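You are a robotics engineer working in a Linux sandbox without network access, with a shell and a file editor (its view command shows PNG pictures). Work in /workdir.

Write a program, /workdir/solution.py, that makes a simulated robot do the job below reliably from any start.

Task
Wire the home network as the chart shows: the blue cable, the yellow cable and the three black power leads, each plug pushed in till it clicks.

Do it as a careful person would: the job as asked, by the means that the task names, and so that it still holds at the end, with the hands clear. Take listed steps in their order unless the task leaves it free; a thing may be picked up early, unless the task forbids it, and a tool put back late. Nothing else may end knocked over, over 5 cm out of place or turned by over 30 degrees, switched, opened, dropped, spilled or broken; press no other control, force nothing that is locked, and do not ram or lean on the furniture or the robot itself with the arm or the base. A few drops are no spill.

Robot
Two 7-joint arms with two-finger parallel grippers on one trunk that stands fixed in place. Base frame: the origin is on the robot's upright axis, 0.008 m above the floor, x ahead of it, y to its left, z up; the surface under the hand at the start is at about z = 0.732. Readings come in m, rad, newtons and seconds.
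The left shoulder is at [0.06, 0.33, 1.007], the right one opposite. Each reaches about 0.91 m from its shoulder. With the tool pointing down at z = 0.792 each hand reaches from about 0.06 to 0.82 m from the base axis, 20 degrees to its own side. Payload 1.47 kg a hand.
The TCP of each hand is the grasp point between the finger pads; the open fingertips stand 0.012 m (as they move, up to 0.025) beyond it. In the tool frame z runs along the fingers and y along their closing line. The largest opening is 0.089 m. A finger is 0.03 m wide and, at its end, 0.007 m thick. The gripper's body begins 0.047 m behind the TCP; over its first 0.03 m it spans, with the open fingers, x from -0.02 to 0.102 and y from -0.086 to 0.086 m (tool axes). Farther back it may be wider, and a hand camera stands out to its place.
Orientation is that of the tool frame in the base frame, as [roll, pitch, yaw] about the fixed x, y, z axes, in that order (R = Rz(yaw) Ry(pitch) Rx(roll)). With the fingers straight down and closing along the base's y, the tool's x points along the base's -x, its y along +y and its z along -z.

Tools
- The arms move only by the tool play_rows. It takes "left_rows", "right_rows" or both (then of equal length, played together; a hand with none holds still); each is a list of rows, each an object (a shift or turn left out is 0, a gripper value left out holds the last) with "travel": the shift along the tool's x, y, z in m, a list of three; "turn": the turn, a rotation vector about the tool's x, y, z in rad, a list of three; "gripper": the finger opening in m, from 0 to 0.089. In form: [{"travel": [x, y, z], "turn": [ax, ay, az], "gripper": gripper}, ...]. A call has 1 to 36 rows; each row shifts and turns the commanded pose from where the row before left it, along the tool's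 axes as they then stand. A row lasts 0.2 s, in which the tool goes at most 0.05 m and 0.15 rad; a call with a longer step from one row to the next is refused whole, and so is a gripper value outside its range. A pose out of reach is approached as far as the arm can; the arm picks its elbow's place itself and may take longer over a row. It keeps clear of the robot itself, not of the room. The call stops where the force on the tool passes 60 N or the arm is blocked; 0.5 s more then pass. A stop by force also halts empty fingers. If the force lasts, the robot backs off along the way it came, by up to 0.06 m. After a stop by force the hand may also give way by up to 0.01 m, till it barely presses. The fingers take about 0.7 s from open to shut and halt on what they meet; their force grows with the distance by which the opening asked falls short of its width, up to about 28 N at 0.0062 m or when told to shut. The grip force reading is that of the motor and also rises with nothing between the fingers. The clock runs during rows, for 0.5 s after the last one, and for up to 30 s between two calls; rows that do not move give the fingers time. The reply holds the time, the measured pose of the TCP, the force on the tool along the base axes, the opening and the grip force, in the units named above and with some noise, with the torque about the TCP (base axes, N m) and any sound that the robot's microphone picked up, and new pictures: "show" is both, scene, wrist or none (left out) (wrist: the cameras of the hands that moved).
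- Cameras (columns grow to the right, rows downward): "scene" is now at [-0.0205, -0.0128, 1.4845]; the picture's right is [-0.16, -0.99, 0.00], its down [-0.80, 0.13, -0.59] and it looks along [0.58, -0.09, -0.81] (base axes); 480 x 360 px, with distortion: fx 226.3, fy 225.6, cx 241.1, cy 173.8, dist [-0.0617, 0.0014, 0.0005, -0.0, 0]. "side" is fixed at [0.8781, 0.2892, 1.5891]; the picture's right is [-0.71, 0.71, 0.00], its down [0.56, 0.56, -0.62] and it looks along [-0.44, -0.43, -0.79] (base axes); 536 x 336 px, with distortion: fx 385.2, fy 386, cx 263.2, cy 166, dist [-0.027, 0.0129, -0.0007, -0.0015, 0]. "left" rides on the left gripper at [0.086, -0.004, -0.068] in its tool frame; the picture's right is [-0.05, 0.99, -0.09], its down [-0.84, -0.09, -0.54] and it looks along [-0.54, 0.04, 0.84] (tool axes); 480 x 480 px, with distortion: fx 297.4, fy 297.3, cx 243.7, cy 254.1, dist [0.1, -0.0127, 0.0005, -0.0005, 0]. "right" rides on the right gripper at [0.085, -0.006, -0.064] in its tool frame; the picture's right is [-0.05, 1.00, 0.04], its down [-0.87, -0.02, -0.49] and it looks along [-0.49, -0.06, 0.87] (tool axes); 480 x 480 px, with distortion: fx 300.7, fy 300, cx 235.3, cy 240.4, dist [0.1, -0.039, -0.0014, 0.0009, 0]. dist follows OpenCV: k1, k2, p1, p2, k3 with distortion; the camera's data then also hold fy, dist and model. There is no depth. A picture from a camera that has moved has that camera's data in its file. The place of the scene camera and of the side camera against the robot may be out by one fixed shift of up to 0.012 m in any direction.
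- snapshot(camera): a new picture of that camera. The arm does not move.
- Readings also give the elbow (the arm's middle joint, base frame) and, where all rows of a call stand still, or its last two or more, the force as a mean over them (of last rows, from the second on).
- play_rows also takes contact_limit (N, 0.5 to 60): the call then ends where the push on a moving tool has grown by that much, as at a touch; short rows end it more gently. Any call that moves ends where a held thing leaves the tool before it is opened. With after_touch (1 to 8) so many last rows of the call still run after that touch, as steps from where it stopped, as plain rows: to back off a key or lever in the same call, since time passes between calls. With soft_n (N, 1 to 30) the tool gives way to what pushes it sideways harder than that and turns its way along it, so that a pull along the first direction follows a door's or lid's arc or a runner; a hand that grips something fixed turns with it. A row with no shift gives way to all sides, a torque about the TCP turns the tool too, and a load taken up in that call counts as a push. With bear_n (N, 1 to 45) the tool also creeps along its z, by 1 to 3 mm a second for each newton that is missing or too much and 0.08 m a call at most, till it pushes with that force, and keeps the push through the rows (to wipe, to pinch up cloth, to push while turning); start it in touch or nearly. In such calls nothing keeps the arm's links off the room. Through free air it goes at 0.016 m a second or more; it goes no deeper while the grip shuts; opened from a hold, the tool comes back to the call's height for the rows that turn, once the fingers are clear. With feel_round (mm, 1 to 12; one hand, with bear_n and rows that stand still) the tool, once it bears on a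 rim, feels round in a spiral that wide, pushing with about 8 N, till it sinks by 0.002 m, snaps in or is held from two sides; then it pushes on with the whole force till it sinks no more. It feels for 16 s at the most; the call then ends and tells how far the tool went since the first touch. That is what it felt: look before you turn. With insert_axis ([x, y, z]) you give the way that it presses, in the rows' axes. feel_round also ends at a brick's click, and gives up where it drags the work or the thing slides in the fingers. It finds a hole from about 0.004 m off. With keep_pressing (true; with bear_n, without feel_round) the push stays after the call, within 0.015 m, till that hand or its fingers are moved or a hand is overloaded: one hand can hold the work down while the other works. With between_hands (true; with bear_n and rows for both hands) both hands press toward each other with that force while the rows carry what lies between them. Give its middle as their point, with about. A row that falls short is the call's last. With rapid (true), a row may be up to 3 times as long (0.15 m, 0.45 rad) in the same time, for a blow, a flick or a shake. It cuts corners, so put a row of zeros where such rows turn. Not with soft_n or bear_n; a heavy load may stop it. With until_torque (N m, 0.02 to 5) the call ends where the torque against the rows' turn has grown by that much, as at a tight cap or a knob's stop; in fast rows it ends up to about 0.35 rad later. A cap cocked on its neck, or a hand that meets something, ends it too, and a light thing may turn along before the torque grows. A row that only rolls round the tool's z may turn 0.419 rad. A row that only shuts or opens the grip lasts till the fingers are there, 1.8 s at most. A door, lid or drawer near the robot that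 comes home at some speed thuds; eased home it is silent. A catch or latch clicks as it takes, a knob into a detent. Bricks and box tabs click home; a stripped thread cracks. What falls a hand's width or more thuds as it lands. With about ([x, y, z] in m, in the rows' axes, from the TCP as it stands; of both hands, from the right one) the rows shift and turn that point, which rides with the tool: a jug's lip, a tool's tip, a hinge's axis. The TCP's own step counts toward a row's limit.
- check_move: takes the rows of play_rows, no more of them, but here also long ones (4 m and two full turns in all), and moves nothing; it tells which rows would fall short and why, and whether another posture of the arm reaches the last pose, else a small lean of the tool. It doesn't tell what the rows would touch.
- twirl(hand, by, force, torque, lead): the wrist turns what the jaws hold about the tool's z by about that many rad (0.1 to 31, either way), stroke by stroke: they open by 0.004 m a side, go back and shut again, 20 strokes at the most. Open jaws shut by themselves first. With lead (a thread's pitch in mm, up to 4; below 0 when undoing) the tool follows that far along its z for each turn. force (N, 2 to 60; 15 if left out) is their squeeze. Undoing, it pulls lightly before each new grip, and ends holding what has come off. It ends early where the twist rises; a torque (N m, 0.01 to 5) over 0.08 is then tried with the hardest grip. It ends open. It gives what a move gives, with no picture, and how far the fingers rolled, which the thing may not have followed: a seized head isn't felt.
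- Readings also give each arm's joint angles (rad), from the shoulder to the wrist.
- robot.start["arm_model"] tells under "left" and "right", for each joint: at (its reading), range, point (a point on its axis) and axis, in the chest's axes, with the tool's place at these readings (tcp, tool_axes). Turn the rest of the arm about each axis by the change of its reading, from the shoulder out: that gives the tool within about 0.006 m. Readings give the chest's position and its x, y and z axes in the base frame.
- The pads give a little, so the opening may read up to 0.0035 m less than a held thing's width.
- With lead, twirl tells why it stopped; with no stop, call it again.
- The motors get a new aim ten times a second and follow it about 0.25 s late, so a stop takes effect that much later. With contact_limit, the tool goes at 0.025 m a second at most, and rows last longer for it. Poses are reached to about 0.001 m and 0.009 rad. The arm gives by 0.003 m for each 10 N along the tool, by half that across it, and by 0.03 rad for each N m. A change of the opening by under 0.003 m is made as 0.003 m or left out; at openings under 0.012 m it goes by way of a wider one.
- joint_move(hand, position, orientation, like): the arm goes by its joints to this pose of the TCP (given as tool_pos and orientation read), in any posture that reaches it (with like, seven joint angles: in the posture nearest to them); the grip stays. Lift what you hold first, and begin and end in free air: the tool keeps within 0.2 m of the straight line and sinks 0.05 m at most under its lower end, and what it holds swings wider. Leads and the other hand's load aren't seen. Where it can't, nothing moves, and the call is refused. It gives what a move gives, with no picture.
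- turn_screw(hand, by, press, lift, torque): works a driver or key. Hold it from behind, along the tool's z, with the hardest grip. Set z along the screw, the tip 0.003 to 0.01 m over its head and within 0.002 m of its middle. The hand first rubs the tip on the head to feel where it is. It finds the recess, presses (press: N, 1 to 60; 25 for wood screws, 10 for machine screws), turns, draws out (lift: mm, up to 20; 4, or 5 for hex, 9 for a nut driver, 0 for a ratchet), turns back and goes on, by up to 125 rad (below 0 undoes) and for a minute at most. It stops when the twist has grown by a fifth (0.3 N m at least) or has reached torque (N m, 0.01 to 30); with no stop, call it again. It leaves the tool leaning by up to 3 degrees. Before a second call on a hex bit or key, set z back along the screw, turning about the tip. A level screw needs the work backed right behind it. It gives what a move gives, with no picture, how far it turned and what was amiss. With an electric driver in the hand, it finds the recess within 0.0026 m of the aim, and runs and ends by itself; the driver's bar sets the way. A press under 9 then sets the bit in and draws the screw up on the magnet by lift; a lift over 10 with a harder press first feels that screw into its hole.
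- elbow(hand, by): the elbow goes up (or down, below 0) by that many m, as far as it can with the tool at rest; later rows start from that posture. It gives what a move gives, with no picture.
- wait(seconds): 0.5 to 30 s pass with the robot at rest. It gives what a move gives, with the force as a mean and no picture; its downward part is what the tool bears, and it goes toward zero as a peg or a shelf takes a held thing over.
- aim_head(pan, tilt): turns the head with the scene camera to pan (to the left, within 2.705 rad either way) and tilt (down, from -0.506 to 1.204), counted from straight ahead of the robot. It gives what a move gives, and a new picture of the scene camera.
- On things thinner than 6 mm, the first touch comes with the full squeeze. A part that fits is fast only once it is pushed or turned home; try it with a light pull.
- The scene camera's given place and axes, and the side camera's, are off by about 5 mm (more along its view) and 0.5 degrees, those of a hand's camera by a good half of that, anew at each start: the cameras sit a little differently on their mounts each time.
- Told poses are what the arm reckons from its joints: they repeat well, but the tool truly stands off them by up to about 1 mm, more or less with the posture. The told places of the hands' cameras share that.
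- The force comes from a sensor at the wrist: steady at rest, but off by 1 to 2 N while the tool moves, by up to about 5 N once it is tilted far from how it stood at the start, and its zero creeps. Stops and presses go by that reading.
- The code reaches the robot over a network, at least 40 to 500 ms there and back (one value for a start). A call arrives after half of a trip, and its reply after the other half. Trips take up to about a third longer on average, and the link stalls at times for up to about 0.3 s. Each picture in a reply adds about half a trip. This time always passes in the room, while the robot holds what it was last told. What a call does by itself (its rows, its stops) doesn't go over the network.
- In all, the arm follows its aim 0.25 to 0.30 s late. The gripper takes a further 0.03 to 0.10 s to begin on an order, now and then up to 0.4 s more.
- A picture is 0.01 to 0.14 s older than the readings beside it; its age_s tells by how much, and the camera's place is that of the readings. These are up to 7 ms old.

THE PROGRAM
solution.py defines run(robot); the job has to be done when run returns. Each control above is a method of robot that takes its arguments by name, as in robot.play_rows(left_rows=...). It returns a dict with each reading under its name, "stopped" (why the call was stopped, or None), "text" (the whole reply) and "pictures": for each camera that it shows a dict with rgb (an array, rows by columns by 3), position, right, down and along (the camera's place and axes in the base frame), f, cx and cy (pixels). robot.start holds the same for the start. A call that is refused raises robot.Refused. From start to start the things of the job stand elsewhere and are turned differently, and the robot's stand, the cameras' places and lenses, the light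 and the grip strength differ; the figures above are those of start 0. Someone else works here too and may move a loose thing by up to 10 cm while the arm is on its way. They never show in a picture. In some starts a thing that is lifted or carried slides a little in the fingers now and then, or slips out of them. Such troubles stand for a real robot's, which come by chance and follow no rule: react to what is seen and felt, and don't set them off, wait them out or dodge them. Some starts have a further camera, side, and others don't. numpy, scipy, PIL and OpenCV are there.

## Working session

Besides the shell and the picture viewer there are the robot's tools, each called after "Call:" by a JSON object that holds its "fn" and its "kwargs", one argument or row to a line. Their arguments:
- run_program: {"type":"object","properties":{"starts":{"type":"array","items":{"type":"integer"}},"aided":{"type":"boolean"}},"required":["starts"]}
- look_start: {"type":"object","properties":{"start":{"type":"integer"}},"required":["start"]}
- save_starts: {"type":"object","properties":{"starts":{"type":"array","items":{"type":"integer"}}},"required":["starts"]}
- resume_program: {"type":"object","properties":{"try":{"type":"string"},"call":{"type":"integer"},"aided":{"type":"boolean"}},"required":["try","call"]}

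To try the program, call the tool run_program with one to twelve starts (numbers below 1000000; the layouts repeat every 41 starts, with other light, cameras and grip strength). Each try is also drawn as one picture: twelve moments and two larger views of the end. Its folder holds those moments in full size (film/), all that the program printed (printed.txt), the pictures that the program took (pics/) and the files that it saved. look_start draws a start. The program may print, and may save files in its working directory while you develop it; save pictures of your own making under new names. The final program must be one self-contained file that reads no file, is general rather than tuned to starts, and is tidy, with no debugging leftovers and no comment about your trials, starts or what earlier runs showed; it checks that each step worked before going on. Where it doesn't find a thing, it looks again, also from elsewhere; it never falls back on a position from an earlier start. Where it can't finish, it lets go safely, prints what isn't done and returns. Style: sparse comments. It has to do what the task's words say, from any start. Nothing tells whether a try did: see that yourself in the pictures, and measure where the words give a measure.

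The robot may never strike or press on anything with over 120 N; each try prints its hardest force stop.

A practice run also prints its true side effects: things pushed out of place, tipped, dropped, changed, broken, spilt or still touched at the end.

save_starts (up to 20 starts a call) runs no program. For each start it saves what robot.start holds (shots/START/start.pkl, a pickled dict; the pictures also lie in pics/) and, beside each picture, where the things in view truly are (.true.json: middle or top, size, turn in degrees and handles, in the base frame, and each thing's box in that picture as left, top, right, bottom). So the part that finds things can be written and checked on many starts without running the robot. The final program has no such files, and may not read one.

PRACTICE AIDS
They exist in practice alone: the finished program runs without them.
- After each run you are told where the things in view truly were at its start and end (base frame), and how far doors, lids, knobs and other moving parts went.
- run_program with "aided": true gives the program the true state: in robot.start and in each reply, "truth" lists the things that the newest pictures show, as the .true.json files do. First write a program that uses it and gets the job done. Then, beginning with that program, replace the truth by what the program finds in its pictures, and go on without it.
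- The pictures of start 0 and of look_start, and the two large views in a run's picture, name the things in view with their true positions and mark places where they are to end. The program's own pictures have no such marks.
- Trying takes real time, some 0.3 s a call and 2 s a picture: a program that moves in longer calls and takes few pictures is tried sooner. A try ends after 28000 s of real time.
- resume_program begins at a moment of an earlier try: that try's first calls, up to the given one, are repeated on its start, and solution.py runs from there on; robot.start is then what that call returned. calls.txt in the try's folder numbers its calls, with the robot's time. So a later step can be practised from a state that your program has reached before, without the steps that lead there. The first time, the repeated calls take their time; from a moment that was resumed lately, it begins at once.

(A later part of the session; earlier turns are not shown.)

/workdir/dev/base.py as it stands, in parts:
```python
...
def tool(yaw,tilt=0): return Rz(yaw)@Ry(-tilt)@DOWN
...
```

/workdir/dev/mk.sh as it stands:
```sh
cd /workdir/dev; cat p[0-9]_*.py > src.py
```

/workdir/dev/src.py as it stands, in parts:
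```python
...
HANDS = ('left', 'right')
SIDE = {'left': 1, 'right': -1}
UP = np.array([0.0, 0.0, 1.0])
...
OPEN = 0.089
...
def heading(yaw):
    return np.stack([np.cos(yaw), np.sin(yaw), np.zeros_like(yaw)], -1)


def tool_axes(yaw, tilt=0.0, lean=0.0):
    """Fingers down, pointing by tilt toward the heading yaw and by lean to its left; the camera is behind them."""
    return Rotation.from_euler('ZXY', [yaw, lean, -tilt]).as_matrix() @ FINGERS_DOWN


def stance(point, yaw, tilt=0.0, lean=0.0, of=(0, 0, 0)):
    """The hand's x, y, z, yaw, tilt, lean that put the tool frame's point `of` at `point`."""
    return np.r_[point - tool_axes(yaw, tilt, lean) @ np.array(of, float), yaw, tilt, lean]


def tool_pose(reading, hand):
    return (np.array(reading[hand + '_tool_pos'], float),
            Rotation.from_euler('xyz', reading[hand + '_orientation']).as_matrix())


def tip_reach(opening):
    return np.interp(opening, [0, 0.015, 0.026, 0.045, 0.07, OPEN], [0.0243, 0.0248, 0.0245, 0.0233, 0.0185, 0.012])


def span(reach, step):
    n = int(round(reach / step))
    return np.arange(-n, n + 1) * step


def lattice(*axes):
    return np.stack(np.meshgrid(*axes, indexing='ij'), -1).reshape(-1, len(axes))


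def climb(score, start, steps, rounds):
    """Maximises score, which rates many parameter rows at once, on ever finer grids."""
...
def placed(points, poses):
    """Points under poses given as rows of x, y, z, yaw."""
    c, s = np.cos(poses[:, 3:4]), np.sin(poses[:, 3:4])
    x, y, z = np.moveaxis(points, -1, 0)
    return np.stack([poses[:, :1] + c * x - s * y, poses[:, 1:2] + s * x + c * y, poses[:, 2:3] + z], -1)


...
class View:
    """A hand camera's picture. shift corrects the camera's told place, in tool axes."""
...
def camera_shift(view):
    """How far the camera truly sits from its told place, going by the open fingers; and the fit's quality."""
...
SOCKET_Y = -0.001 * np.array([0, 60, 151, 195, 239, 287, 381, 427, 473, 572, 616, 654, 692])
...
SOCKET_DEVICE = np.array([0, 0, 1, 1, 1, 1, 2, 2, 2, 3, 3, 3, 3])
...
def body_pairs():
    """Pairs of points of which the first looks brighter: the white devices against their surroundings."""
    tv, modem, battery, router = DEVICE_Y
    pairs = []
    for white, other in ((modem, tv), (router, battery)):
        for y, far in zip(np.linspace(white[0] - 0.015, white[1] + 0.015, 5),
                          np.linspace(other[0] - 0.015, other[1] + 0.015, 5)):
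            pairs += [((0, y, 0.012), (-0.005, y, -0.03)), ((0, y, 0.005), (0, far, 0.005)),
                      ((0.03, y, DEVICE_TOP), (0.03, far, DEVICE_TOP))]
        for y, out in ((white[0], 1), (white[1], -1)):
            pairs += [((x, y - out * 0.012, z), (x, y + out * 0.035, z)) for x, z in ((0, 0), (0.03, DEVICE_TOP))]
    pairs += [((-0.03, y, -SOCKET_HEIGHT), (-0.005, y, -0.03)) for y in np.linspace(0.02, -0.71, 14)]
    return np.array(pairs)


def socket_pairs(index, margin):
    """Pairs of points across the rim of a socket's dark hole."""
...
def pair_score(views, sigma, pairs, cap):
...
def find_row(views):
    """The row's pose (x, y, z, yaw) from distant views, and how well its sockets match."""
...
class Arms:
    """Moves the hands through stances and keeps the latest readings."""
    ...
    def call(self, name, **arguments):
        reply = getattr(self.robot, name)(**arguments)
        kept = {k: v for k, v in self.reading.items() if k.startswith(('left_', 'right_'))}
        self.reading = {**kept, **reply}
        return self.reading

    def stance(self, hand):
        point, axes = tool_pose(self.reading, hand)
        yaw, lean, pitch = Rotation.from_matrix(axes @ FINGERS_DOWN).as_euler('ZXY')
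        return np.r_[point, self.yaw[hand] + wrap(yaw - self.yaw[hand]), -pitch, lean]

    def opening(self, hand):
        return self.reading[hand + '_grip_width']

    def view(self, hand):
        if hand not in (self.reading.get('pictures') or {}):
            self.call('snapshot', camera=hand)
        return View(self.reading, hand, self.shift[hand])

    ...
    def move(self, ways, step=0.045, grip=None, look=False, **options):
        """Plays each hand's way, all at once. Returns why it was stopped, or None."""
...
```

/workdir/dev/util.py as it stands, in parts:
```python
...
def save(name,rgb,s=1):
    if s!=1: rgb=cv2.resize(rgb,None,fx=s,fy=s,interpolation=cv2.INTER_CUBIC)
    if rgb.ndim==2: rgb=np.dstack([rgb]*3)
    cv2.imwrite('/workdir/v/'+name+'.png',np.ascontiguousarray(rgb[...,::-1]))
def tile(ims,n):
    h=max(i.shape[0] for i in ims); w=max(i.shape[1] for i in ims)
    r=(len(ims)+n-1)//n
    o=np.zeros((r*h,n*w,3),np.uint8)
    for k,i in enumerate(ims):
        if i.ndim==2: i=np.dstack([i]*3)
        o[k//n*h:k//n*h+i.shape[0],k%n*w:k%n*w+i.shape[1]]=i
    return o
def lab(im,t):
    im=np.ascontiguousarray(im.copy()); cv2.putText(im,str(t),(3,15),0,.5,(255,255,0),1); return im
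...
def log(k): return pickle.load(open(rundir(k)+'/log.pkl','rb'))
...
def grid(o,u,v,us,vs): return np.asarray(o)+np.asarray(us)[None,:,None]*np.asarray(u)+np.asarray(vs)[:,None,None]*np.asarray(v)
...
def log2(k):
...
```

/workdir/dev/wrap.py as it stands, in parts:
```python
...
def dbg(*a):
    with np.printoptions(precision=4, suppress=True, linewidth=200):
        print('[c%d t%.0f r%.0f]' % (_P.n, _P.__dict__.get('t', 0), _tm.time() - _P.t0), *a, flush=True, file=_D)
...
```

View /workdir/v/a.png

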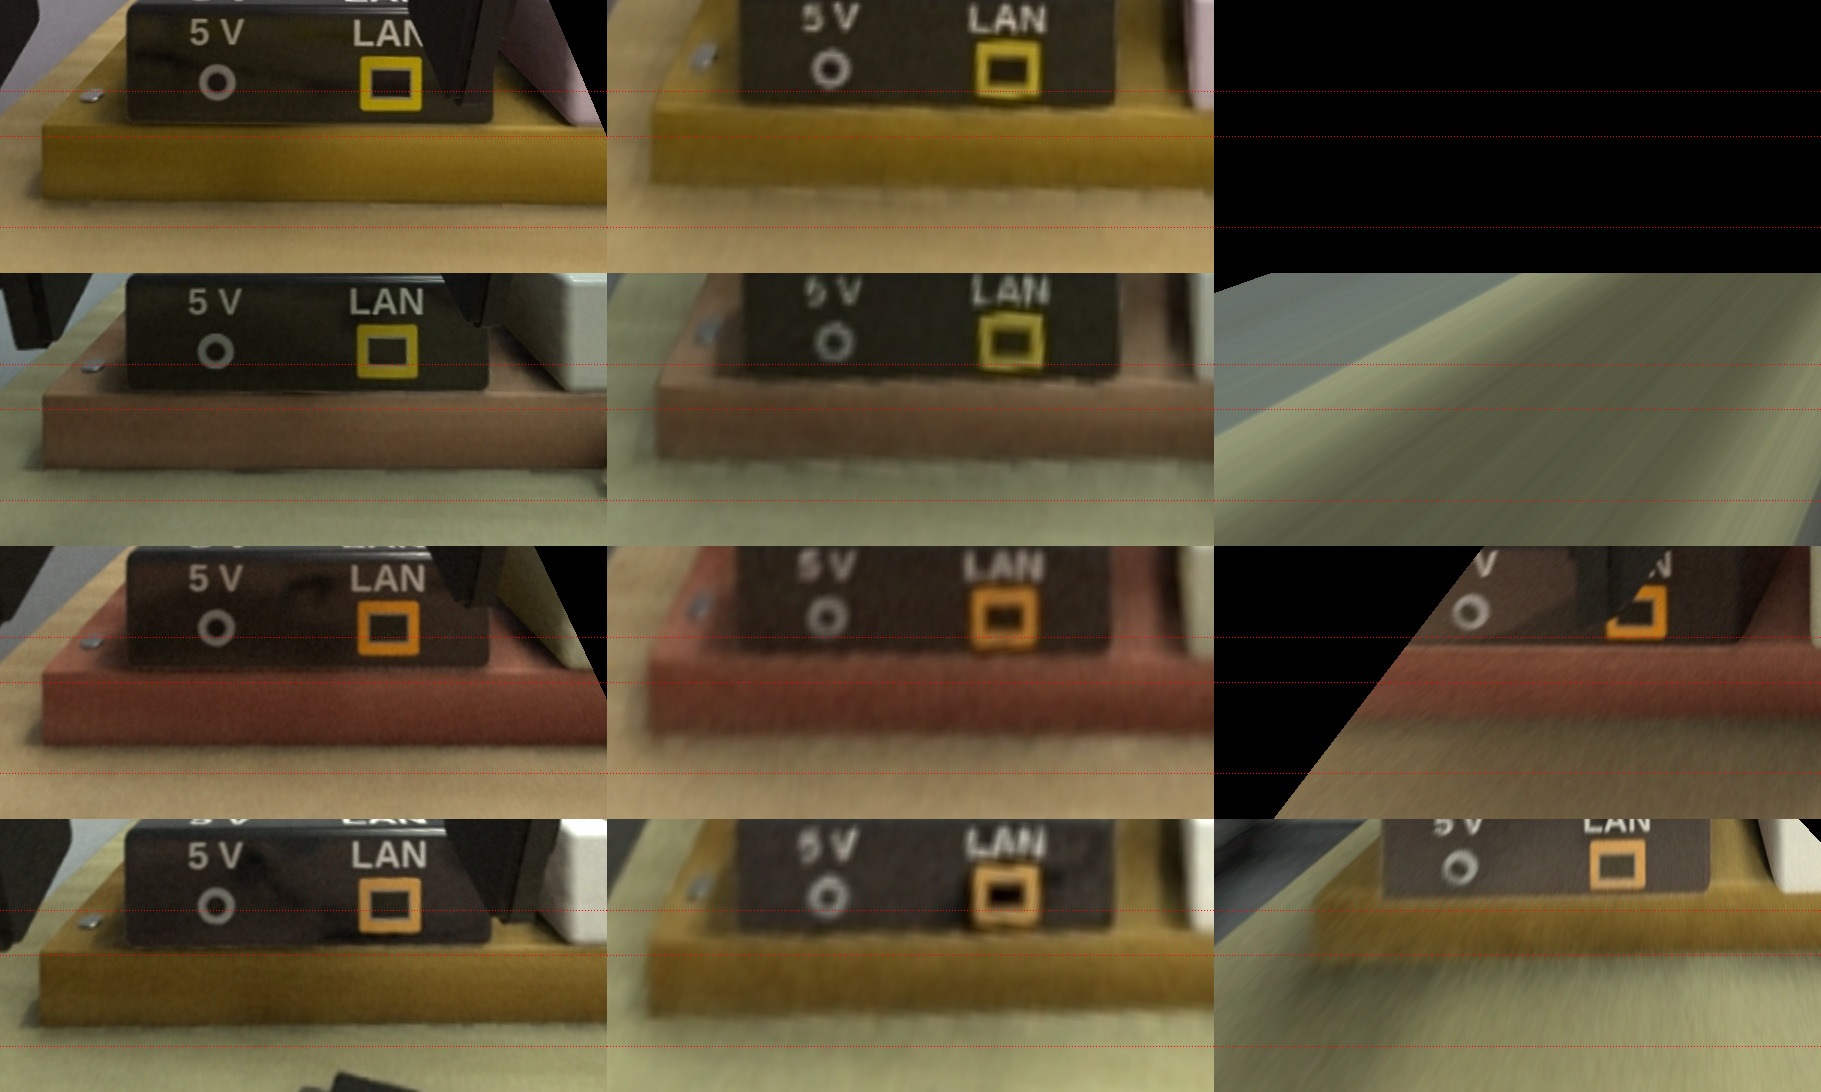

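```bash
cd /workdir/dev; sed -i 's/^SOCKET_Y = .*/SOCKET_Y = -0.001 * np.array([0, 60, 155, 199, 243, 291, 384, 431, 478, 576, 621, 660, 699])/; s/^DEVICE_Y = .*/DEVICE_Y = -0.001 * np.array([[-30, 98], [127, 316], [356, 506], [552, 723]])/; s/^SOCKET_HEIGHT = .*/SOCKET_HEIGHT = 0.044/; s/(-0.005, y, -0.03)/(-0.002, y, -0.03)/g' p2_row.py; cat >> p2_row.py <<'E'


def find_sockets(views, row, device):
    """The places of one device's sockets from close views, and how well each matches."""
    members = np.flatnonzero(SOCKET_DEVICE == device)
    middle = np.array([0, SOCKET_Y[members].mean(), 0])
    whole = pair_score(views, 1.5, np.concatenate([socket_pairs(i, 0.002) for i in members]) - middle, 0.5)
    near = np.r_[placed(middle, row[None])[0, 0], row[3]] + lattice(
        span(0.026, 0.002), span(0.026, 0.002), span(0.008, 0.002), span(0.03, 0.03))
    pose, _ = climb(whole, near[whole(near).argmax()], [0.001, 0.001, 0.001, 0.015], 2)
    places, matches = [], []
    for i in members:
        own = np.array([0, SOCKET_Y[i], 0])
        guess = np.r_[placed(own - middle, pose[None])[0, 0], pose[3]]
        guess, match = climb(pair_score(views, 1.0, socket_pairs(i, 0.0015) - own, 0.4), guess, [0.001] * 3 + [0], 1)
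        guess, _ = climb(pair_score(views, 1.0, socket_pairs(i, 0.0007) - own, 1.5), guess, [0.0006] * 3 + [0], 4)
        places.append(guess[:3])
        matches.append(match)
    return np.array(places), np.array(matches)
E
sh mk.sh; cat > x2.py <<'E'
def run(robot):
    A=Arms(robot); eye={}
    for h in HANDS:
        v=View(robot.start,h); A.shift[h]=v.tool.T@camera_shift(v)[0]; eye[h]=v.tool.T@(v.eye-v.tcp)+A.shift[h]
        if A.reading[h+'_joint angles'][6]>0:
            r=A.call('joint_move',hand=h,position=[.4,SIDE[h]*.28,1.1],orientation=[np.pi,0,np.pi],like=[.9,-.4,-.4,2.,-.3,1.5,-2.5]); dbg(r['text'])
    T=[t for t in robot.start['truth'] if 'plug' in t['name']]
    tz=np.median([t['foot_top_z'][0] for t in T])
    def go(l,r,**k):
        w={h:x for h,x in zip(HANDS,(l,r)) if x is not None}
        st=A.move(w,look=True,**k); dbg(st,[(A.stance(h)-w[h][-1])*1000 for h in w if w[h]],[A.reading[h+'_contact_force'] for h in w])
    go([stance(np.array([.36,.22,1.04]),0,.1)],[stance(np.array([.36,-.28,1.04]),0,.1)])
    row,s=find_row([A.view(h) for h in HANDS]); row[0]-=(tz+.044-row[2]); row[2]=tz+.044
    at=lambda d,s,z: placed(np.array([[-d,-s,z-.044]]),row[None])[0,0]
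    def cam(h,d,s,z,tilt,yaw=0): return stance(at(d,s,z),row[3]+yaw,tilt,of=eye[h])
    S=np.zeros((13,3))
    for devs,order in (((0,2),1),((1,3),-1)):
        V={h:[] for h in HANDS}
        for d,z,t in ((.10,.19,.2),(.17,.115,.7))[::order]:
            go(*[[cam(h,d,-SOCKET_Y[SOCKET_DEVICE==k].mean(),z,t)] for h,k in zip(HANDS,devs)])
            for h in HANDS: V[h].append(A.view(h))
        for h,k in zip(HANDS,devs):
            S[SOCKET_DEVICE==k],m=find_sockets(V[h],row,k); dbg(m)
    k=np.polyfit(S[:,1],S[:,0],1);yaw=-np.arctan(k[0]);row=np.r_[np.polyval(k,S[0,1]),S[0,1],tz+.044,yaw]
    for a in (-np.diff(S@heading(yaw+np.pi/2)),S[:,0]-np.polyval(k,S[:,1]),S[:,2]-tz): dbg(np.round(a*1000,1))
    n=heading(yaw)
    go([cam('left',.2,.25,.25,.5),cam('left',.16,.34,.27,1.0)],[cam('right',.33,.72,.36,.05)])
    t=min(T[4::2],key=lambda t:(row[:3]-t['centre'])@n); c=np.array(t['centre']); d=(row[:3]-c)@n; dbg('plug',c,d)
    def now():
        t=min([t for t in A.reading['truth'] if 'power plug' in t['name']],key=lambda t:np.linalg.norm(t['centre']-A.stance('left')[:3]));dbg('   now',t['centre'],t['yaw'],t['tilt'],t['foot_top_z']);return t
    q=c+n*(d-max(d,.021))
    go([stance(q+UP*.13-.05*n,yaw),stance(q+UP*.04,yaw)],[stance(c+heading(yaw-np.pi/2)*.27-n*.09+UP*.12,yaw+1.1,.9,of=eye['right'])],grip={'left':(0,.004)})
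    go([stance(q+UP*.024,yaw)],None,step=.002,contact_limit=2);now()
    s=A.stance('left');s[:3]-=n*.06
    go([s],None,step=.006,bear_n=4);t=now()
    s=A.stance('left');s[2]+=.03;go([s],None);t=now()
    py=np.radians(t['yaw']+90);a=heading(py);c=np.array(t['centre']);c[2]=tz+.006;tilt=.2
    g=stance(np.r_[(c-a*.005)[:2],tz+.0015+.014*np.sin(tilt)],py,tilt,of=(0,0,.0248))
    go([g+[0,0,.04,0,0,0]],[],grip={'left':(0,.024)})
    go([g],None,step=.005,contact_limit=5)
    A.call('play_rows',left_rows=[{'gripper':0}],show='wrist');dbg(A.opening('left'));now()
    p,R=tool_pose(A.reading,'left');off=R.T@(c+a*.023-p);off[1]=0
    pre=lambda d,z=0:stance(S[0]-n*d+UP*z,yaw,tilt,of=off)
    go([g+[0,0,.04,0,0,0],pre(.06),pre(.005)],None,step=.02);now()
    r=A.call('play_rows',left_rows=[{}]*3,bear_n=30,feel_round=4,insert_axis=(n@tool_axes(yaw,tilt)).tolist(),show='wrist')
    dbg(r['stopped'],r.get('the left tool went since the first touch'),r['left_contact_force'],(A.stance('left')-pre(0))*1000);now()
    s=A.stance('left');s[:3]-=n*.004
    go([s],None,step=.0005,contact_limit=6);now()
    A.call('play_rows',left_rows=[{'gripper':.022}])
    go([pre(.02,.06)],None);now()
    go([cam('left',.33,.10,.36,.05)],[cam('right',.33,.59,.36,.05)],grip={'left':(0,OPEN)})
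E
cat src.py x2.py wrap.py > ../solution.py
```

```text
(no output)
```

Call:
{"fn": "run_program", "kwargs": {
  "starts": [26,4,10],
  "aided": true
}}

```text
start 26: the program ran to its end; ended at 56 s after 19 calls; force stops 0; side effects: none; picture: runs/007_start26/film.png
truly, at the start (base frame, m): blue network cable middle [0.431, -0.127, 0.734]; blue network plug middle [0.38, 0.168, 0.737], turned 8.0 degrees; blue network plug middle [0.48, -0.418, 0.737], turned -154.0 degrees; yellow network cable middle [0.43, 0.074, 0.733]; yellow network plug middle [0.454, 0.295, 0.737], turned -19.0 degrees; yellow network plug middle [0.41, -0.149, 0.737], turned 173.0 degrees; black power lead middle [0.474, 0.065, 0.735]; black power plug middle [0.498, 0.33, 0.736], turned 21.0 degrees; black power plug middle [0.485, -0.173, 0.737], turned 153.0 degrees; black power lead middle [0.541, -0.035, 0.733]; black power plug middle [0.562, 0.231, 0.736], turned -38.0 degrees; black power plug middle [0.463, -0.293, 0.736], turned 152.0 degrees; black power lead middle [0.642, -0.14, 0.733]; black power plug middle [0.677, 0.139, 0.736], turned -5.0 degrees; black power plug middle [0.63, -0.421, 0.736], turned 175.0 degrees
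truly, at the end (base frame, m): blue network cable middle [0.431, -0.127, 0.734]; blue network plug middle [0.38, 0.168, 0.737], turned 8.0 degrees; blue network plug middle [0.48, -0.418, 0.737], turned -154.0 degrees; yellow network cable middle [0.43, 0.074, 0.733]; yellow network plug middle [0.454, 0.295, 0.737], turned -19.0 degrees; yellow network plug middle [0.41, -0.149, 0.737], turned 173.0 degrees; black power lead middle [0.474, 0.065, 0.735]; black power plug middle [0.498, 0.33, 0.736], turned 21.0 degrees; black power plug middle [0.485, -0.173, 0.737], turned 153.0 degrees; black power lead middle [0.541, -0.035, 0.733]; black power plug middle [0.562, 0.231, 0.736], turned -38.0 degrees; black power plug middle [0.463, -0.293, 0.736], turned 152.0 degrees; black power lead middle [0.642, -0.14, 0.733]; black power plug middle [0.675, 0.139, 0.736], turned -6.0 degrees; black power plug middle [0.63, -0.421, 0.736], turned 175.0 degrees
real time 54

start 4: the program ran to its end; ended at 63 s after 20 calls; force stops 0; side effects: none; picture: runs/007_start4/film.png
truly, at the start (base frame, m): blue network cable middle [0.296, -0.176, 0.752]; blue network plug middle [0.279, 0.126, 0.754], turned 4.0 degrees; blue network plug middle [0.293, -0.479, 0.754], turned 174.0 degrees; yellow network cable middle [0.269, -0.041, 0.752]; yellow network plug middle [0.342, 0.162, 0.754], turned -35.0 degrees; yellow network plug middle [0.288, -0.254, 0.754], turned -162.0 degrees; black power lead middle [0.271, -0.073, 0.749]; black power plug middle [0.248, 0.183, 0.753], turned -21.0 degrees; black power plug middle [0.314, -0.343, 0.753], turned -176.0 degrees; black power lead middle [0.351, -0.092, 0.749]; black power plug middle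 [0.411, 0.158, 0.753], turned -44.0 degrees; black power plug middle [0.336, -0.354, 0.753], turned 151.0 degrees; black power lead middle [0.398, -0.189, 0.749]; black power plug middle [0.479, 0.039, 0.753], turned -73.0 degrees; black power plug middle [0.405, -0.459, 0.753], turned -154.0 degrees; wiring chart middle [0.757, -0.244, 0.879], turned -94.0 degrees
truly, at the end (base frame, m): blue network cable middle [0.296, -0.176, 0.752]; blue network plug middle [0.279, 0.126, 0.754], turned 4.0 degrees; blue network plug middle [0.293, -0.479, 0.754], turned 174.0 degrees; yellow network cable middle [0.269, -0.041, 0.752]; yellow network plug middle [0.342, 0.162, 0.754], turned -35.0 degrees; yellow network plug middle [0.288, -0.254, 0.754], turned -162.0 degrees; black power lead middle [0.271, -0.073, 0.749]; black power plug middle [0.248, 0.183, 0.753], turned -21.0 degrees; black power plug middle [0.314, -0.343, 0.753], turned -176.0 degrees; black power lead middle [0.351, -0.092, 0.749]; black power plug middle [0.411, 0.158, 0.753], turned -44.0 degrees; black power plug middle [0.336, -0.354, 0.753], turned 151.0 degrees; black power lead middle [0.407, -0.024, 0.758]; black power plug middle [0.52, 0.187, 0.792], turned -93.0 degrees; black power plug middle [0.396, -0.3, 0.753], turned -169.0 degrees
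real time 87

start 10: the program ran to its end; ended at 60 s after 19 calls; force stops 0; side effects: none; picture: runs/007_start10/film.png
truly, at the start (base frame, m): blue network cable middle [0.405, -0.143, 0.734]; blue network plug middle [0.409, 0.144, 0.738], turned 16.0 degrees; blue network plug middle [0.425, -0.41, 0.738], turned -139.0 degrees; yellow network cable middle [0.471, 0.036, 0.736]; yellow network plug middle [0.462, 0.251, 0.738], turned -20.0 degrees; yellow network plug middle [0.537, -0.174, 0.739], turned -169.0 degrees; black power lead middle [0.506, -0.02, 0.736]; black power plug middle [0.586, 0.235, 0.738], turned 17.0 degrees; black power plug middle [0.42, -0.258, 0.738], turned -149.0 degrees; black power lead middle [0.665, -0.135, 0.735]; black power plug middle [0.647, 0.128, 0.738], turned 23.0 degrees; black power plug middle [0.61, -0.393, 0.738], turned 145.0 degrees; black power lead middle [0.619, -0.126, 0.734]; black power plug middle [0.689, 0.145, 0.738], turned -11.0 degrees; black power plug middle [0.532, -0.392, 0.738], turned 156.0 degrees
truly, at the end (base frame, m): blue network cable middle [0.406, -0.144, 0.734]; blue network plug middle [0.409, 0.144, 0.738], turned 16.0 degrees; blue network plug middle [0.424, -0.414, 0.738], turned -141.0 degrees; yellow network cable middle [0.471, 0.036, 0.736]; yellow network plug middle [0.462, 0.251, 0.738], turned -20.0 degrees; yellow network plug middle [0.537, -0.174, 0.739], turned -169.0 degrees; black power lead middle [0.506, -0.02, 0.736]; black power plug middle [0.586, 0.235, 0.738], turned 17.0 degrees; black power plug middle [0.42, -0.258, 0.738], turned -149.0 degrees; black power lead middle [0.603, 0.049, 0.744]; black power plug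 middle [0.682, 0.281, 0.777], turned -90.0 degrees; black power plug middle [0.607, -0.23, 0.738], turned -172.0 degrees; black power lead middle [0.618, -0.126, 0.734]; black power plug middle [0.685, 0.147, 0.738], turned -11.0 degrees; black power plug middle [0.532, -0.392, 0.738], turned 156.0 degrees
real time 89
```

```bash
cd /workdir; cut -c1-200 runs/007_start26/dbg.txt | grep -v "None \[array"; for n in 10 4; do grep -v "None \[array" runs/007_start$n/dbg.txt | grep -v "^left\|^chest\|^right_[ofgc]" | cut -c1-200; done
```

```text
[c3 t8 r9] [1. 1.]
[c3 t8 r10] [1. 1. 1.]
[c5 t13 r14] [1. 1. 1. 1.]
[c5 t13 r14] [1.     0.9695 1.     1.    ]
[c5 t13 r14] [59.8 91.5 43.9 43.7 45.6 95.3 47.6 47.5 96.  45.4 39.8 39.8]
[c5 t13 r14] [-0.   0.4 -0.  -0.1  0.   0.2 -0.4 -0.2 -0.5 -0.   0.3  0.   0.2]
[c5 t13 r14] [45.1 45.  44.9 45.2 45.1 45.3 45.2 44.8 44.9 45.4 45.  45.  44.5]
[c6 t16 r17] plug [0.677 0.139 0.736] 0.009728821841859124
[c8 t21 r22] stopped in row 7 (left hand): the force on the tool changed by as much as was asked; the commanded pose now lies on the row's line, as far along as the tool got [array([-0.5627,  0.7266, 
[c8 t21 r22]    now [0.677, 0.139, 0.736] -5.0 90 [0.73, 0.742]
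[c9 t24 r26]    now [0.675, 0.139, 0.736] -6.0 90 [0.73, 0.742]
[c10 t25 r28]    now [0.675, 0.139, 0.736] -6.0 90 [0.73, 0.742]
[c12 t30 r32] stopped in row 2 (left hand): the force on the tool changed by as much as was asked; the commanded pose now lies on the row's line, as far along as the tool got [array([-13.5623,  -6.727
[c13 t31 r33] 0.0
[c13 t31 r33]    now [0.675, 0.139, 0.736] -6.0 90 [0.73, 0.742]
[c14 t35 r36]    now [0.562, 0.231, 0.736] -38.0 90 [0.73, 0.742]
[c15 t48 r46] None None [-0.6, 0.2, 0.2] [74.4815 -5.4715 -0.4559  2.8532 -1.     -0.581 ]
[c15 t48 r46]    now [0.675, 0.139, 0.736] -6.0 90 [0.73, 0.742]
[c16 t50 r48]    now [0.675, 0.139, 0.736] -6.0 90 [0.73, 0.742]
[c18 t53 r51]    now [0.562, 0.231, 0.736] -38.0 90 [0.73, 0.742]
[c3 t9 r9] [1. 1.]
[c3 t9 r10] [1. 1. 1.]
[c5 t15 r15] [1. 1. 1. 1.]
[c5 t15 r15] [1.     0.9927 1.     1.    ]
[c5 t15 r15] [59.8 90.8 43.7 44.1 46.  94.5 47.6 47.8 95.8 45.7 40.1 40. ]
[c5 t15 r15] [ 0.8  0.5 -0.5 -0.1 -0.6 -0.9  0.1  0.   0.1  0.3  0.5  0.1 -0.2]
[c5 t15 r15] [42.9 42.9 43.3 42.8 42.8 42.8 44.5 44.7 44.6 43.9 43.9 44.2 44.3]
[c6 t19 r18] plug [0.689 0.145 0.738] 0.006082343511708669
[c8 t25 r25] stopped in row 7 (left hand): the force on the tool changed by as much as was asked; the commanded pose now lies on the row's line, as far along as the tool got [array([-0.0825,  0.3706, 
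[c8 t25 r25]    now [0.689, 0.145, 0.738] -12.0 90 [0.732, 0.744]
[c9 t29 r36]    now [0.615, 0.134, 0.738] 34.0 90 [0.732, 0.744]
[c10 t30 r38]    now [0.614, 0.134, 0.738] 34.0 90 [0.732, 0.744]
[c13 t41 r48] 0.0121
[c13 t41 r48]    now [0.615, 0.135, 0.738] 34.0 90 [0.732, 0.744]
[c14 t46 r67]    now [0.668, 0.281, 0.774] -89.0 90 [0.768, 0.78]
[c15 t50 r79] HEARD snap
[c15 t50 r79] stopped in row 3 (left hand): it sank and bears again, or is held from two sides; the commanded pose is now the measured one [0.0096, -0.0001, 0.0032] [-1.7, 0.2, 1.8] [ 10.5214   0.5078
[c15 t50 r79]    now [0.682, 0.281, 0.777] -90.0 87 [0.77, 0.784]
[c16 t53 r83] stopped in row 10 (left hand): the force on the tool changed by as much as was asked; the commanded pose now lies on the row's line, as far along as the tool got [array([ 3.9   ,  0.1189
[c16 t53 r83]    now [0.682, 0.281, 0.777] -90.0 87 [0.77, 0.784]
[c18 t56 r86]    now [0.682, 0.281, 0.777] -90.0 87 [0.77, 0.784]
[c1 t7 r5] t: 7.0
right_tool_pos: [0.4002, -0.2798, 1.0994]
right_joint angles: [0.857, -0.541, -0.515, 2.084, -0.255, 1.536, -2.726]
right_elbow: [0.0058, -0.431, 1.2822]
head pan, tilt: [-0.361, 1.073]
[c4 t14 r14] [1. 1.]
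[c4 t14 r14] [1. 1. 1.]
[c6 t20 r18] [1. 1. 1. 1.]
[c6 t20 r19] [1. 1. 1. 1.]
[c6 t20 r19] [60.  91.5 43.3 43.5 45.7 94.7 47.9 47.9 95.7 45.5 39.8 39.8]
[c6 t20 r19] [ 1.1  1.5 -1.5 -1.4 -0.9 -0.7  0.7  0.7  0.5  0.   0.2  0.2 -0.2]
[c6 t20 r19] [44.3 44.2 45.4 45.4 45.  44.9 44.3 44.2 44.4 44.9 44.6 44.4 44.6]
[c7 t23 r21] plug [0.479 0.039 0.753] 0.05235956477018659
[c9 t28 r27] stopped in row 6 (left hand): the force on the tool changed by as much as was asked; the commanded pose now lies on the row's line, as far along as the tool got [array([ 1.    , -0.7   , 
[c9 t28 r27]    now [0.479, 0.039, 0.753] -73.0 90 [0.747, 0.759]
[c10 t31 r35]    now [0.459, 0.048, 0.753] -63.0 90 [0.747, 0.759]
[c11 t33 r37]    now [0.459, 0.048, 0.753] -63.0 90 [0.747, 0.759]
[c14 t39 r43] 0.012
[c14 t39 r43]    now [0.459, 0.048, 0.753] -62.0 90 [0.747, 0.759]
[c15 t43 r53]    now [0.511, 0.187, 0.792] -92.0 90 [0.786, 0.798]
[c16 t54 r77] stopped in row 3 (left hand): it sank and bears again, or is held from two sides; the commanded pose is now the measured one [0.0067, 0.0002, 0.0043] [-0.9, 0.2, 0.0] [   8.6611    0.205
[c16 t54 r77]    now [0.52, 0.188, 0.794] -94.0 81 [0.785, 0.804]
[c17 t57 r80] stopped in row 7 (left hand): the force on the tool changed by as much as was asked; the commanded pose now lies on the row's line, as far along as the tool got [array([ 3.8972, -0.1489,
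[c17 t57 r80]    now [0.52, 0.188, 0.794] -94.0 81 [0.785, 0.804]
[c19 t59 r84]    now [0.52, 0.187, 0.792] -93.0 87 [0.785, 0.8]
```

```bash
cd /workdir/dev; python3 - <<'E'
from util import *
P=[]
for n,I in ((26,(7,8,9)),(10,(7,8,9,13,14,15,16)),(4,(9,10,14,15,16,17))):
  L=log2(f'../runs/007_start{n}')
  for i in I:
    r=L[i][2];print(n,i,r['t'],r['left_tool_pos'],r['left_orientation'],r['left_contact_force'],r.get('left_mean force'),r['left_ft_torque'],r['left_grip_width'],r['left_grasp_force'],[l for l in r['text'].split('\n') if not l.startswith(('left_','right_','chest','head','t:','left joints','right joints','stopped'))])
for n,i,h in ((26,8,'right'),(26,9,'right'),(10,13,'right'),(10,13,'left'),(10,14,'left'),(10,15,'left'),(10,18,'left'),(4,14,'right'),(4,14,'left'),(4,15,'left'),(4,16,'left'),(4,19,'left')):
    L=log2(f'../runs/007_start{n}')
    while h not in L[i][2]['pictures']: i-=1
    P.append(lab(L[i][2]['pictures'][h]['rgb'][::-1,::-1],f'{n} {i} {h}'))
save('a',tile(P,4))
E
```

```text
26 7 19.0 [0.6657, 0.1404, 0.7761] [-3.142, -0.003, 3.063] [0.1, -0.1, 0.7] None [0.02, 0.02, 0.0] 0.0038 0.1 []
26 8 21.1 [0.6652, 0.1406, 0.7672] [-3.142, -0.003, 3.063] [0.0, 0.0, 0.9] None [0.0, -0.02, 0.0] 0.0038 0.1 []
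26 9 24.2 [0.606, 0.1446, 0.7553] [-3.141, 0.002, 3.063] [1.0, 0.1, 3.2] None [0.08, -0.01, 0.02] 0.0038 0.1 []
10 7 22.5 [0.6758, 0.1455, 0.7778] [3.141, 0.004, -3.139] [0.2, -0.1, -0.2] None [0.02, 0.02, 0.0] 0.0036 0.0 ['right hand out of reach, approached as far as the arm can: row 11 (row 11: joint 7 at its end (1 is at the shoulder); short by 0.032 m and 0.105 rad)']
10 8 25.3 [0.674, 0.1453, 0.7686] [3.141, 0.005, -3.139] [0.3, 0.1, 0.8] None [0.04, 0.06, 0.0] 0.0036 0.1 []
10 9 28.8 [0.6156, 0.1446, 0.7687] [3.141, 0.005, -3.138] [2.5, 0.3, 5.0] None [0.0, -0.02, 0.01] 0.0032 0.1 []
10 13 40.7 [0.6196, 0.126, 0.7608] [-3.141, 0.202, -0.976] [0.3, -0.3, 0.3] [0.23, -0.21, 0.36] [0.02, 0.03, 0.01] 0.0121 28.6 []
10 14 46.2 [0.6573, 0.2799, 0.7971] [-3.138, 0.2, -3.133] [0.0, 0.0, -0.2] None [-0.01, 0.01, 0.01] 0.0121 27.8 []
10 15 50.2 [0.673, 0.2802, 0.8004] [3.141, 0.143, 3.14] [-1.7, 0.2, 1.8] [-10.76, 0.32, 3.72] [0.01, 0.03, 0.03] 0.0121 28.0 ['the left tool went since the first touch: [0.0096, -0.0001, 0.0032]', 'heard: snap']
10 16 53.3 [0.6729, 0.2803, 0.8003] [-3.14, 0.15, 3.141] [0.3, -0.1, 0.4] None [0.0, 0.0, 0.02] 0.0121 27.7 []
4 9 28.2 [0.48, 0.0383, 0.7836] [-3.14, 0.002, 3.105] [-0.5, 0.2, 1.5] None [0.03, 0.01, 0.0] 0.004 0.1 []
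4 10 31.4 [0.4193, 0.0407, 0.7816] [3.138, 0.002, 3.105] [0.0, -0.1, 0.3] None [0.01, 0.0, 0.0] 0.004 0.1 []
4 14 38.9 [0.4503, 0.0433, 0.7757] [3.141, 0.2, -2.661] [-0.3, 0.4, 0.6] [-0.25, 0.14, 0.63] [-0.03, -0.03, 0.0] 0.012 28.2 []
4 15 42.7 [0.501, 0.1871, 0.8147] [-3.141, 0.206, 3.1] [-0.2, 0.2, 0.7] None [-0.05, 0.0, 0.0] 0.012 28.0 []
4 16 54.4 [0.5138, 0.1878, 0.8178] [3.129, 0.038, 3.073] [-0.9, 0.2, 0.0] [-11.35, 0.94, 2.25] [0.03, -0.09, 0.02] 0.012 28.2 ['the left tool went since the first touch: [0.0067, 0.0002, 0.0043]']
4 17 56.7 [0.5137, 0.1878, 0.8177] [3.129, 0.045, 3.073] [-0.4, -0.2, 0.4] None [-0.02, -0.29, 0.03] 0.012 28.0 []
```

View /workdir/v/a.png

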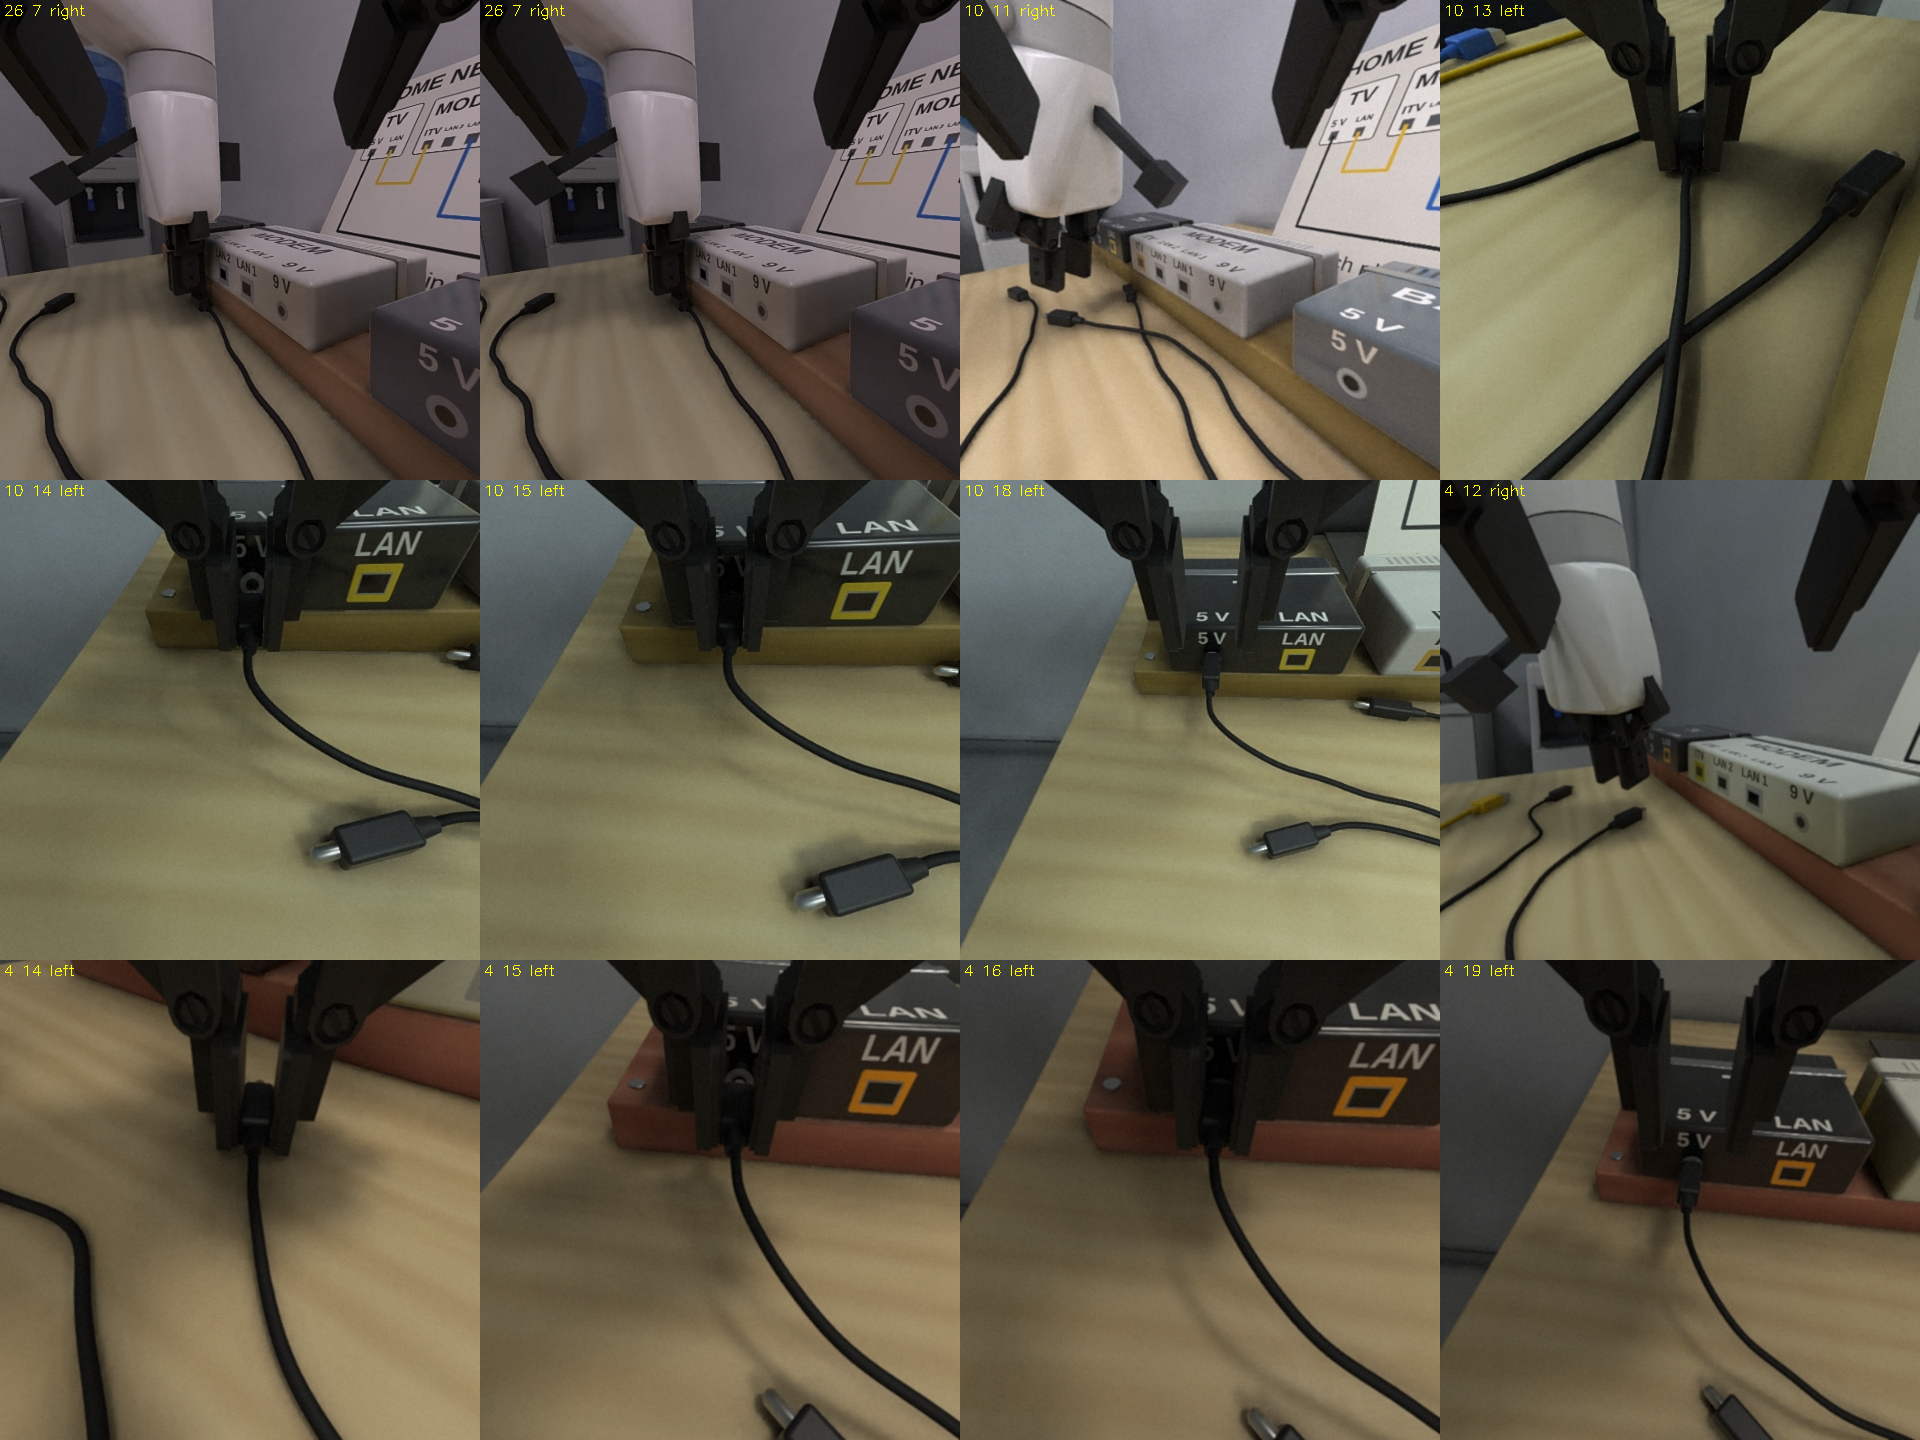

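```bash
cd /workdir/dev; python3 - <<'E'
from util import *
from src import *
L={t:r for t,n,r in log(4)};ims=[]
for t,c,yaw in (('g',[.408,.192,.7385],123),('i',[.443,.272,.738],95),('e',[.408,.192,.7385],123),('h',[.443,.272,.738],95)):
    v=View(L[t],'left',[-.0041,-.00057,.0072]);a=heading(np.radians(yaw));b=np.cross(UP,a)
    im=v.at(v.rgb,grid(c,a,b,np.arange(-.04,.04,.0001),np.arange(-.015,.015,.0001)));im=(255*(im/200).clip(0,1)**.6).astype(np.uint8)
    im[::50,::4]=(255,0,0);im[::4,::50]=(255,0,0);ims.append(im)
save('a',tile(ims,2))
s=open('x2.py').read()
a=s.index("    q=c+n*(d-max");b=s.index("    py=np.radians")
s=s[:a]+'''    py=np.radians(t['yaw']);q=c+n*(d-max(d,.019+.022*abs(np.sin(py-yaw))))
    go([stance(q+UP*.13-.05*n,py),stance(q+UP*.038,py)],[stance(c+heading(yaw-np.pi/2)*.27-n*.09+UP*.12,yaw+.8,.9,of=eye['right'])],grip={'left':(0,.034)})
    go([stance(q+UP*.022,py)],None,step=.001,contact_limit=2);now();dbg('tip',A.stance('left')[2]-tz-tip_reach(.034))
    s=A.stance('left');s[2]+=.0007;go([s],None)
    A.call('play_rows',left_rows=[{'gripper':.02}],show='wrist');dbg(A.opening('left'),A.reading['left_contact_force']);now()
    s=A.stance('left');s[:3]-=n*.07;s[2]+=.003
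    go([s],None,step=.01);t=now()
    A.call('play_rows',left_rows=[{'gripper':.034}])
    s=A.stance('left');s[2]+=.03;go([s],None);t=now()
'''+s[b:]
a=s.index("    r=A.call('play_rows',left_rows=[{}]*3");b=s.index("    A.call('play_rows',left_rows=[{'gripper':.022}])")
s=s[:a]+'''    def rep(tag):
        r=A.reading;dbg(tag,(r['stopped'] or '')[:75],r['left_contact_force'],r.get('left_mean force'),np.round((A.stance('left')-pre(0))*1000,1));now()
    for mode in range(3):
        if mode==0:
            for F in (5,12,20,35):
                go([pre(-.017)],None,step=.001,contact_limit=F);rep('push%d'%F)
                if A.reading.get('heard'):break
        elif mode==1:
            e=np.array([0,.0015,.001,0,0,0]);go([pre(.004)+e],None)
            go([pre(-.017)+e],None,step=.002,contact_limit=35);rep('offpush')
        else:
            e=np.array([0,.003,-.002,0,0,0]);go([pre(.003)+e],None)
            A.call('play_rows',left_rows=[{}]*3,bear_n=30,feel_round=5,about=off.tolist(),insert_axis=(n@tool_axes(yaw,tilt)).tolist(),show='wrist');rep('feel')
        if mode<2:
            for F in (4,8,14,25,40):
                s=A.stance('left');s[:3]-=n*.015
                go([s],None,step=.001,contact_limit=F);rep('pull%d'%F)
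                if not A.reading['stopped']:break
'''+s[b:]
open('x2.py','w').write(s)
E
cat src.py x2.py wrap.py > ../solution.py
```

```text
(no output)
```

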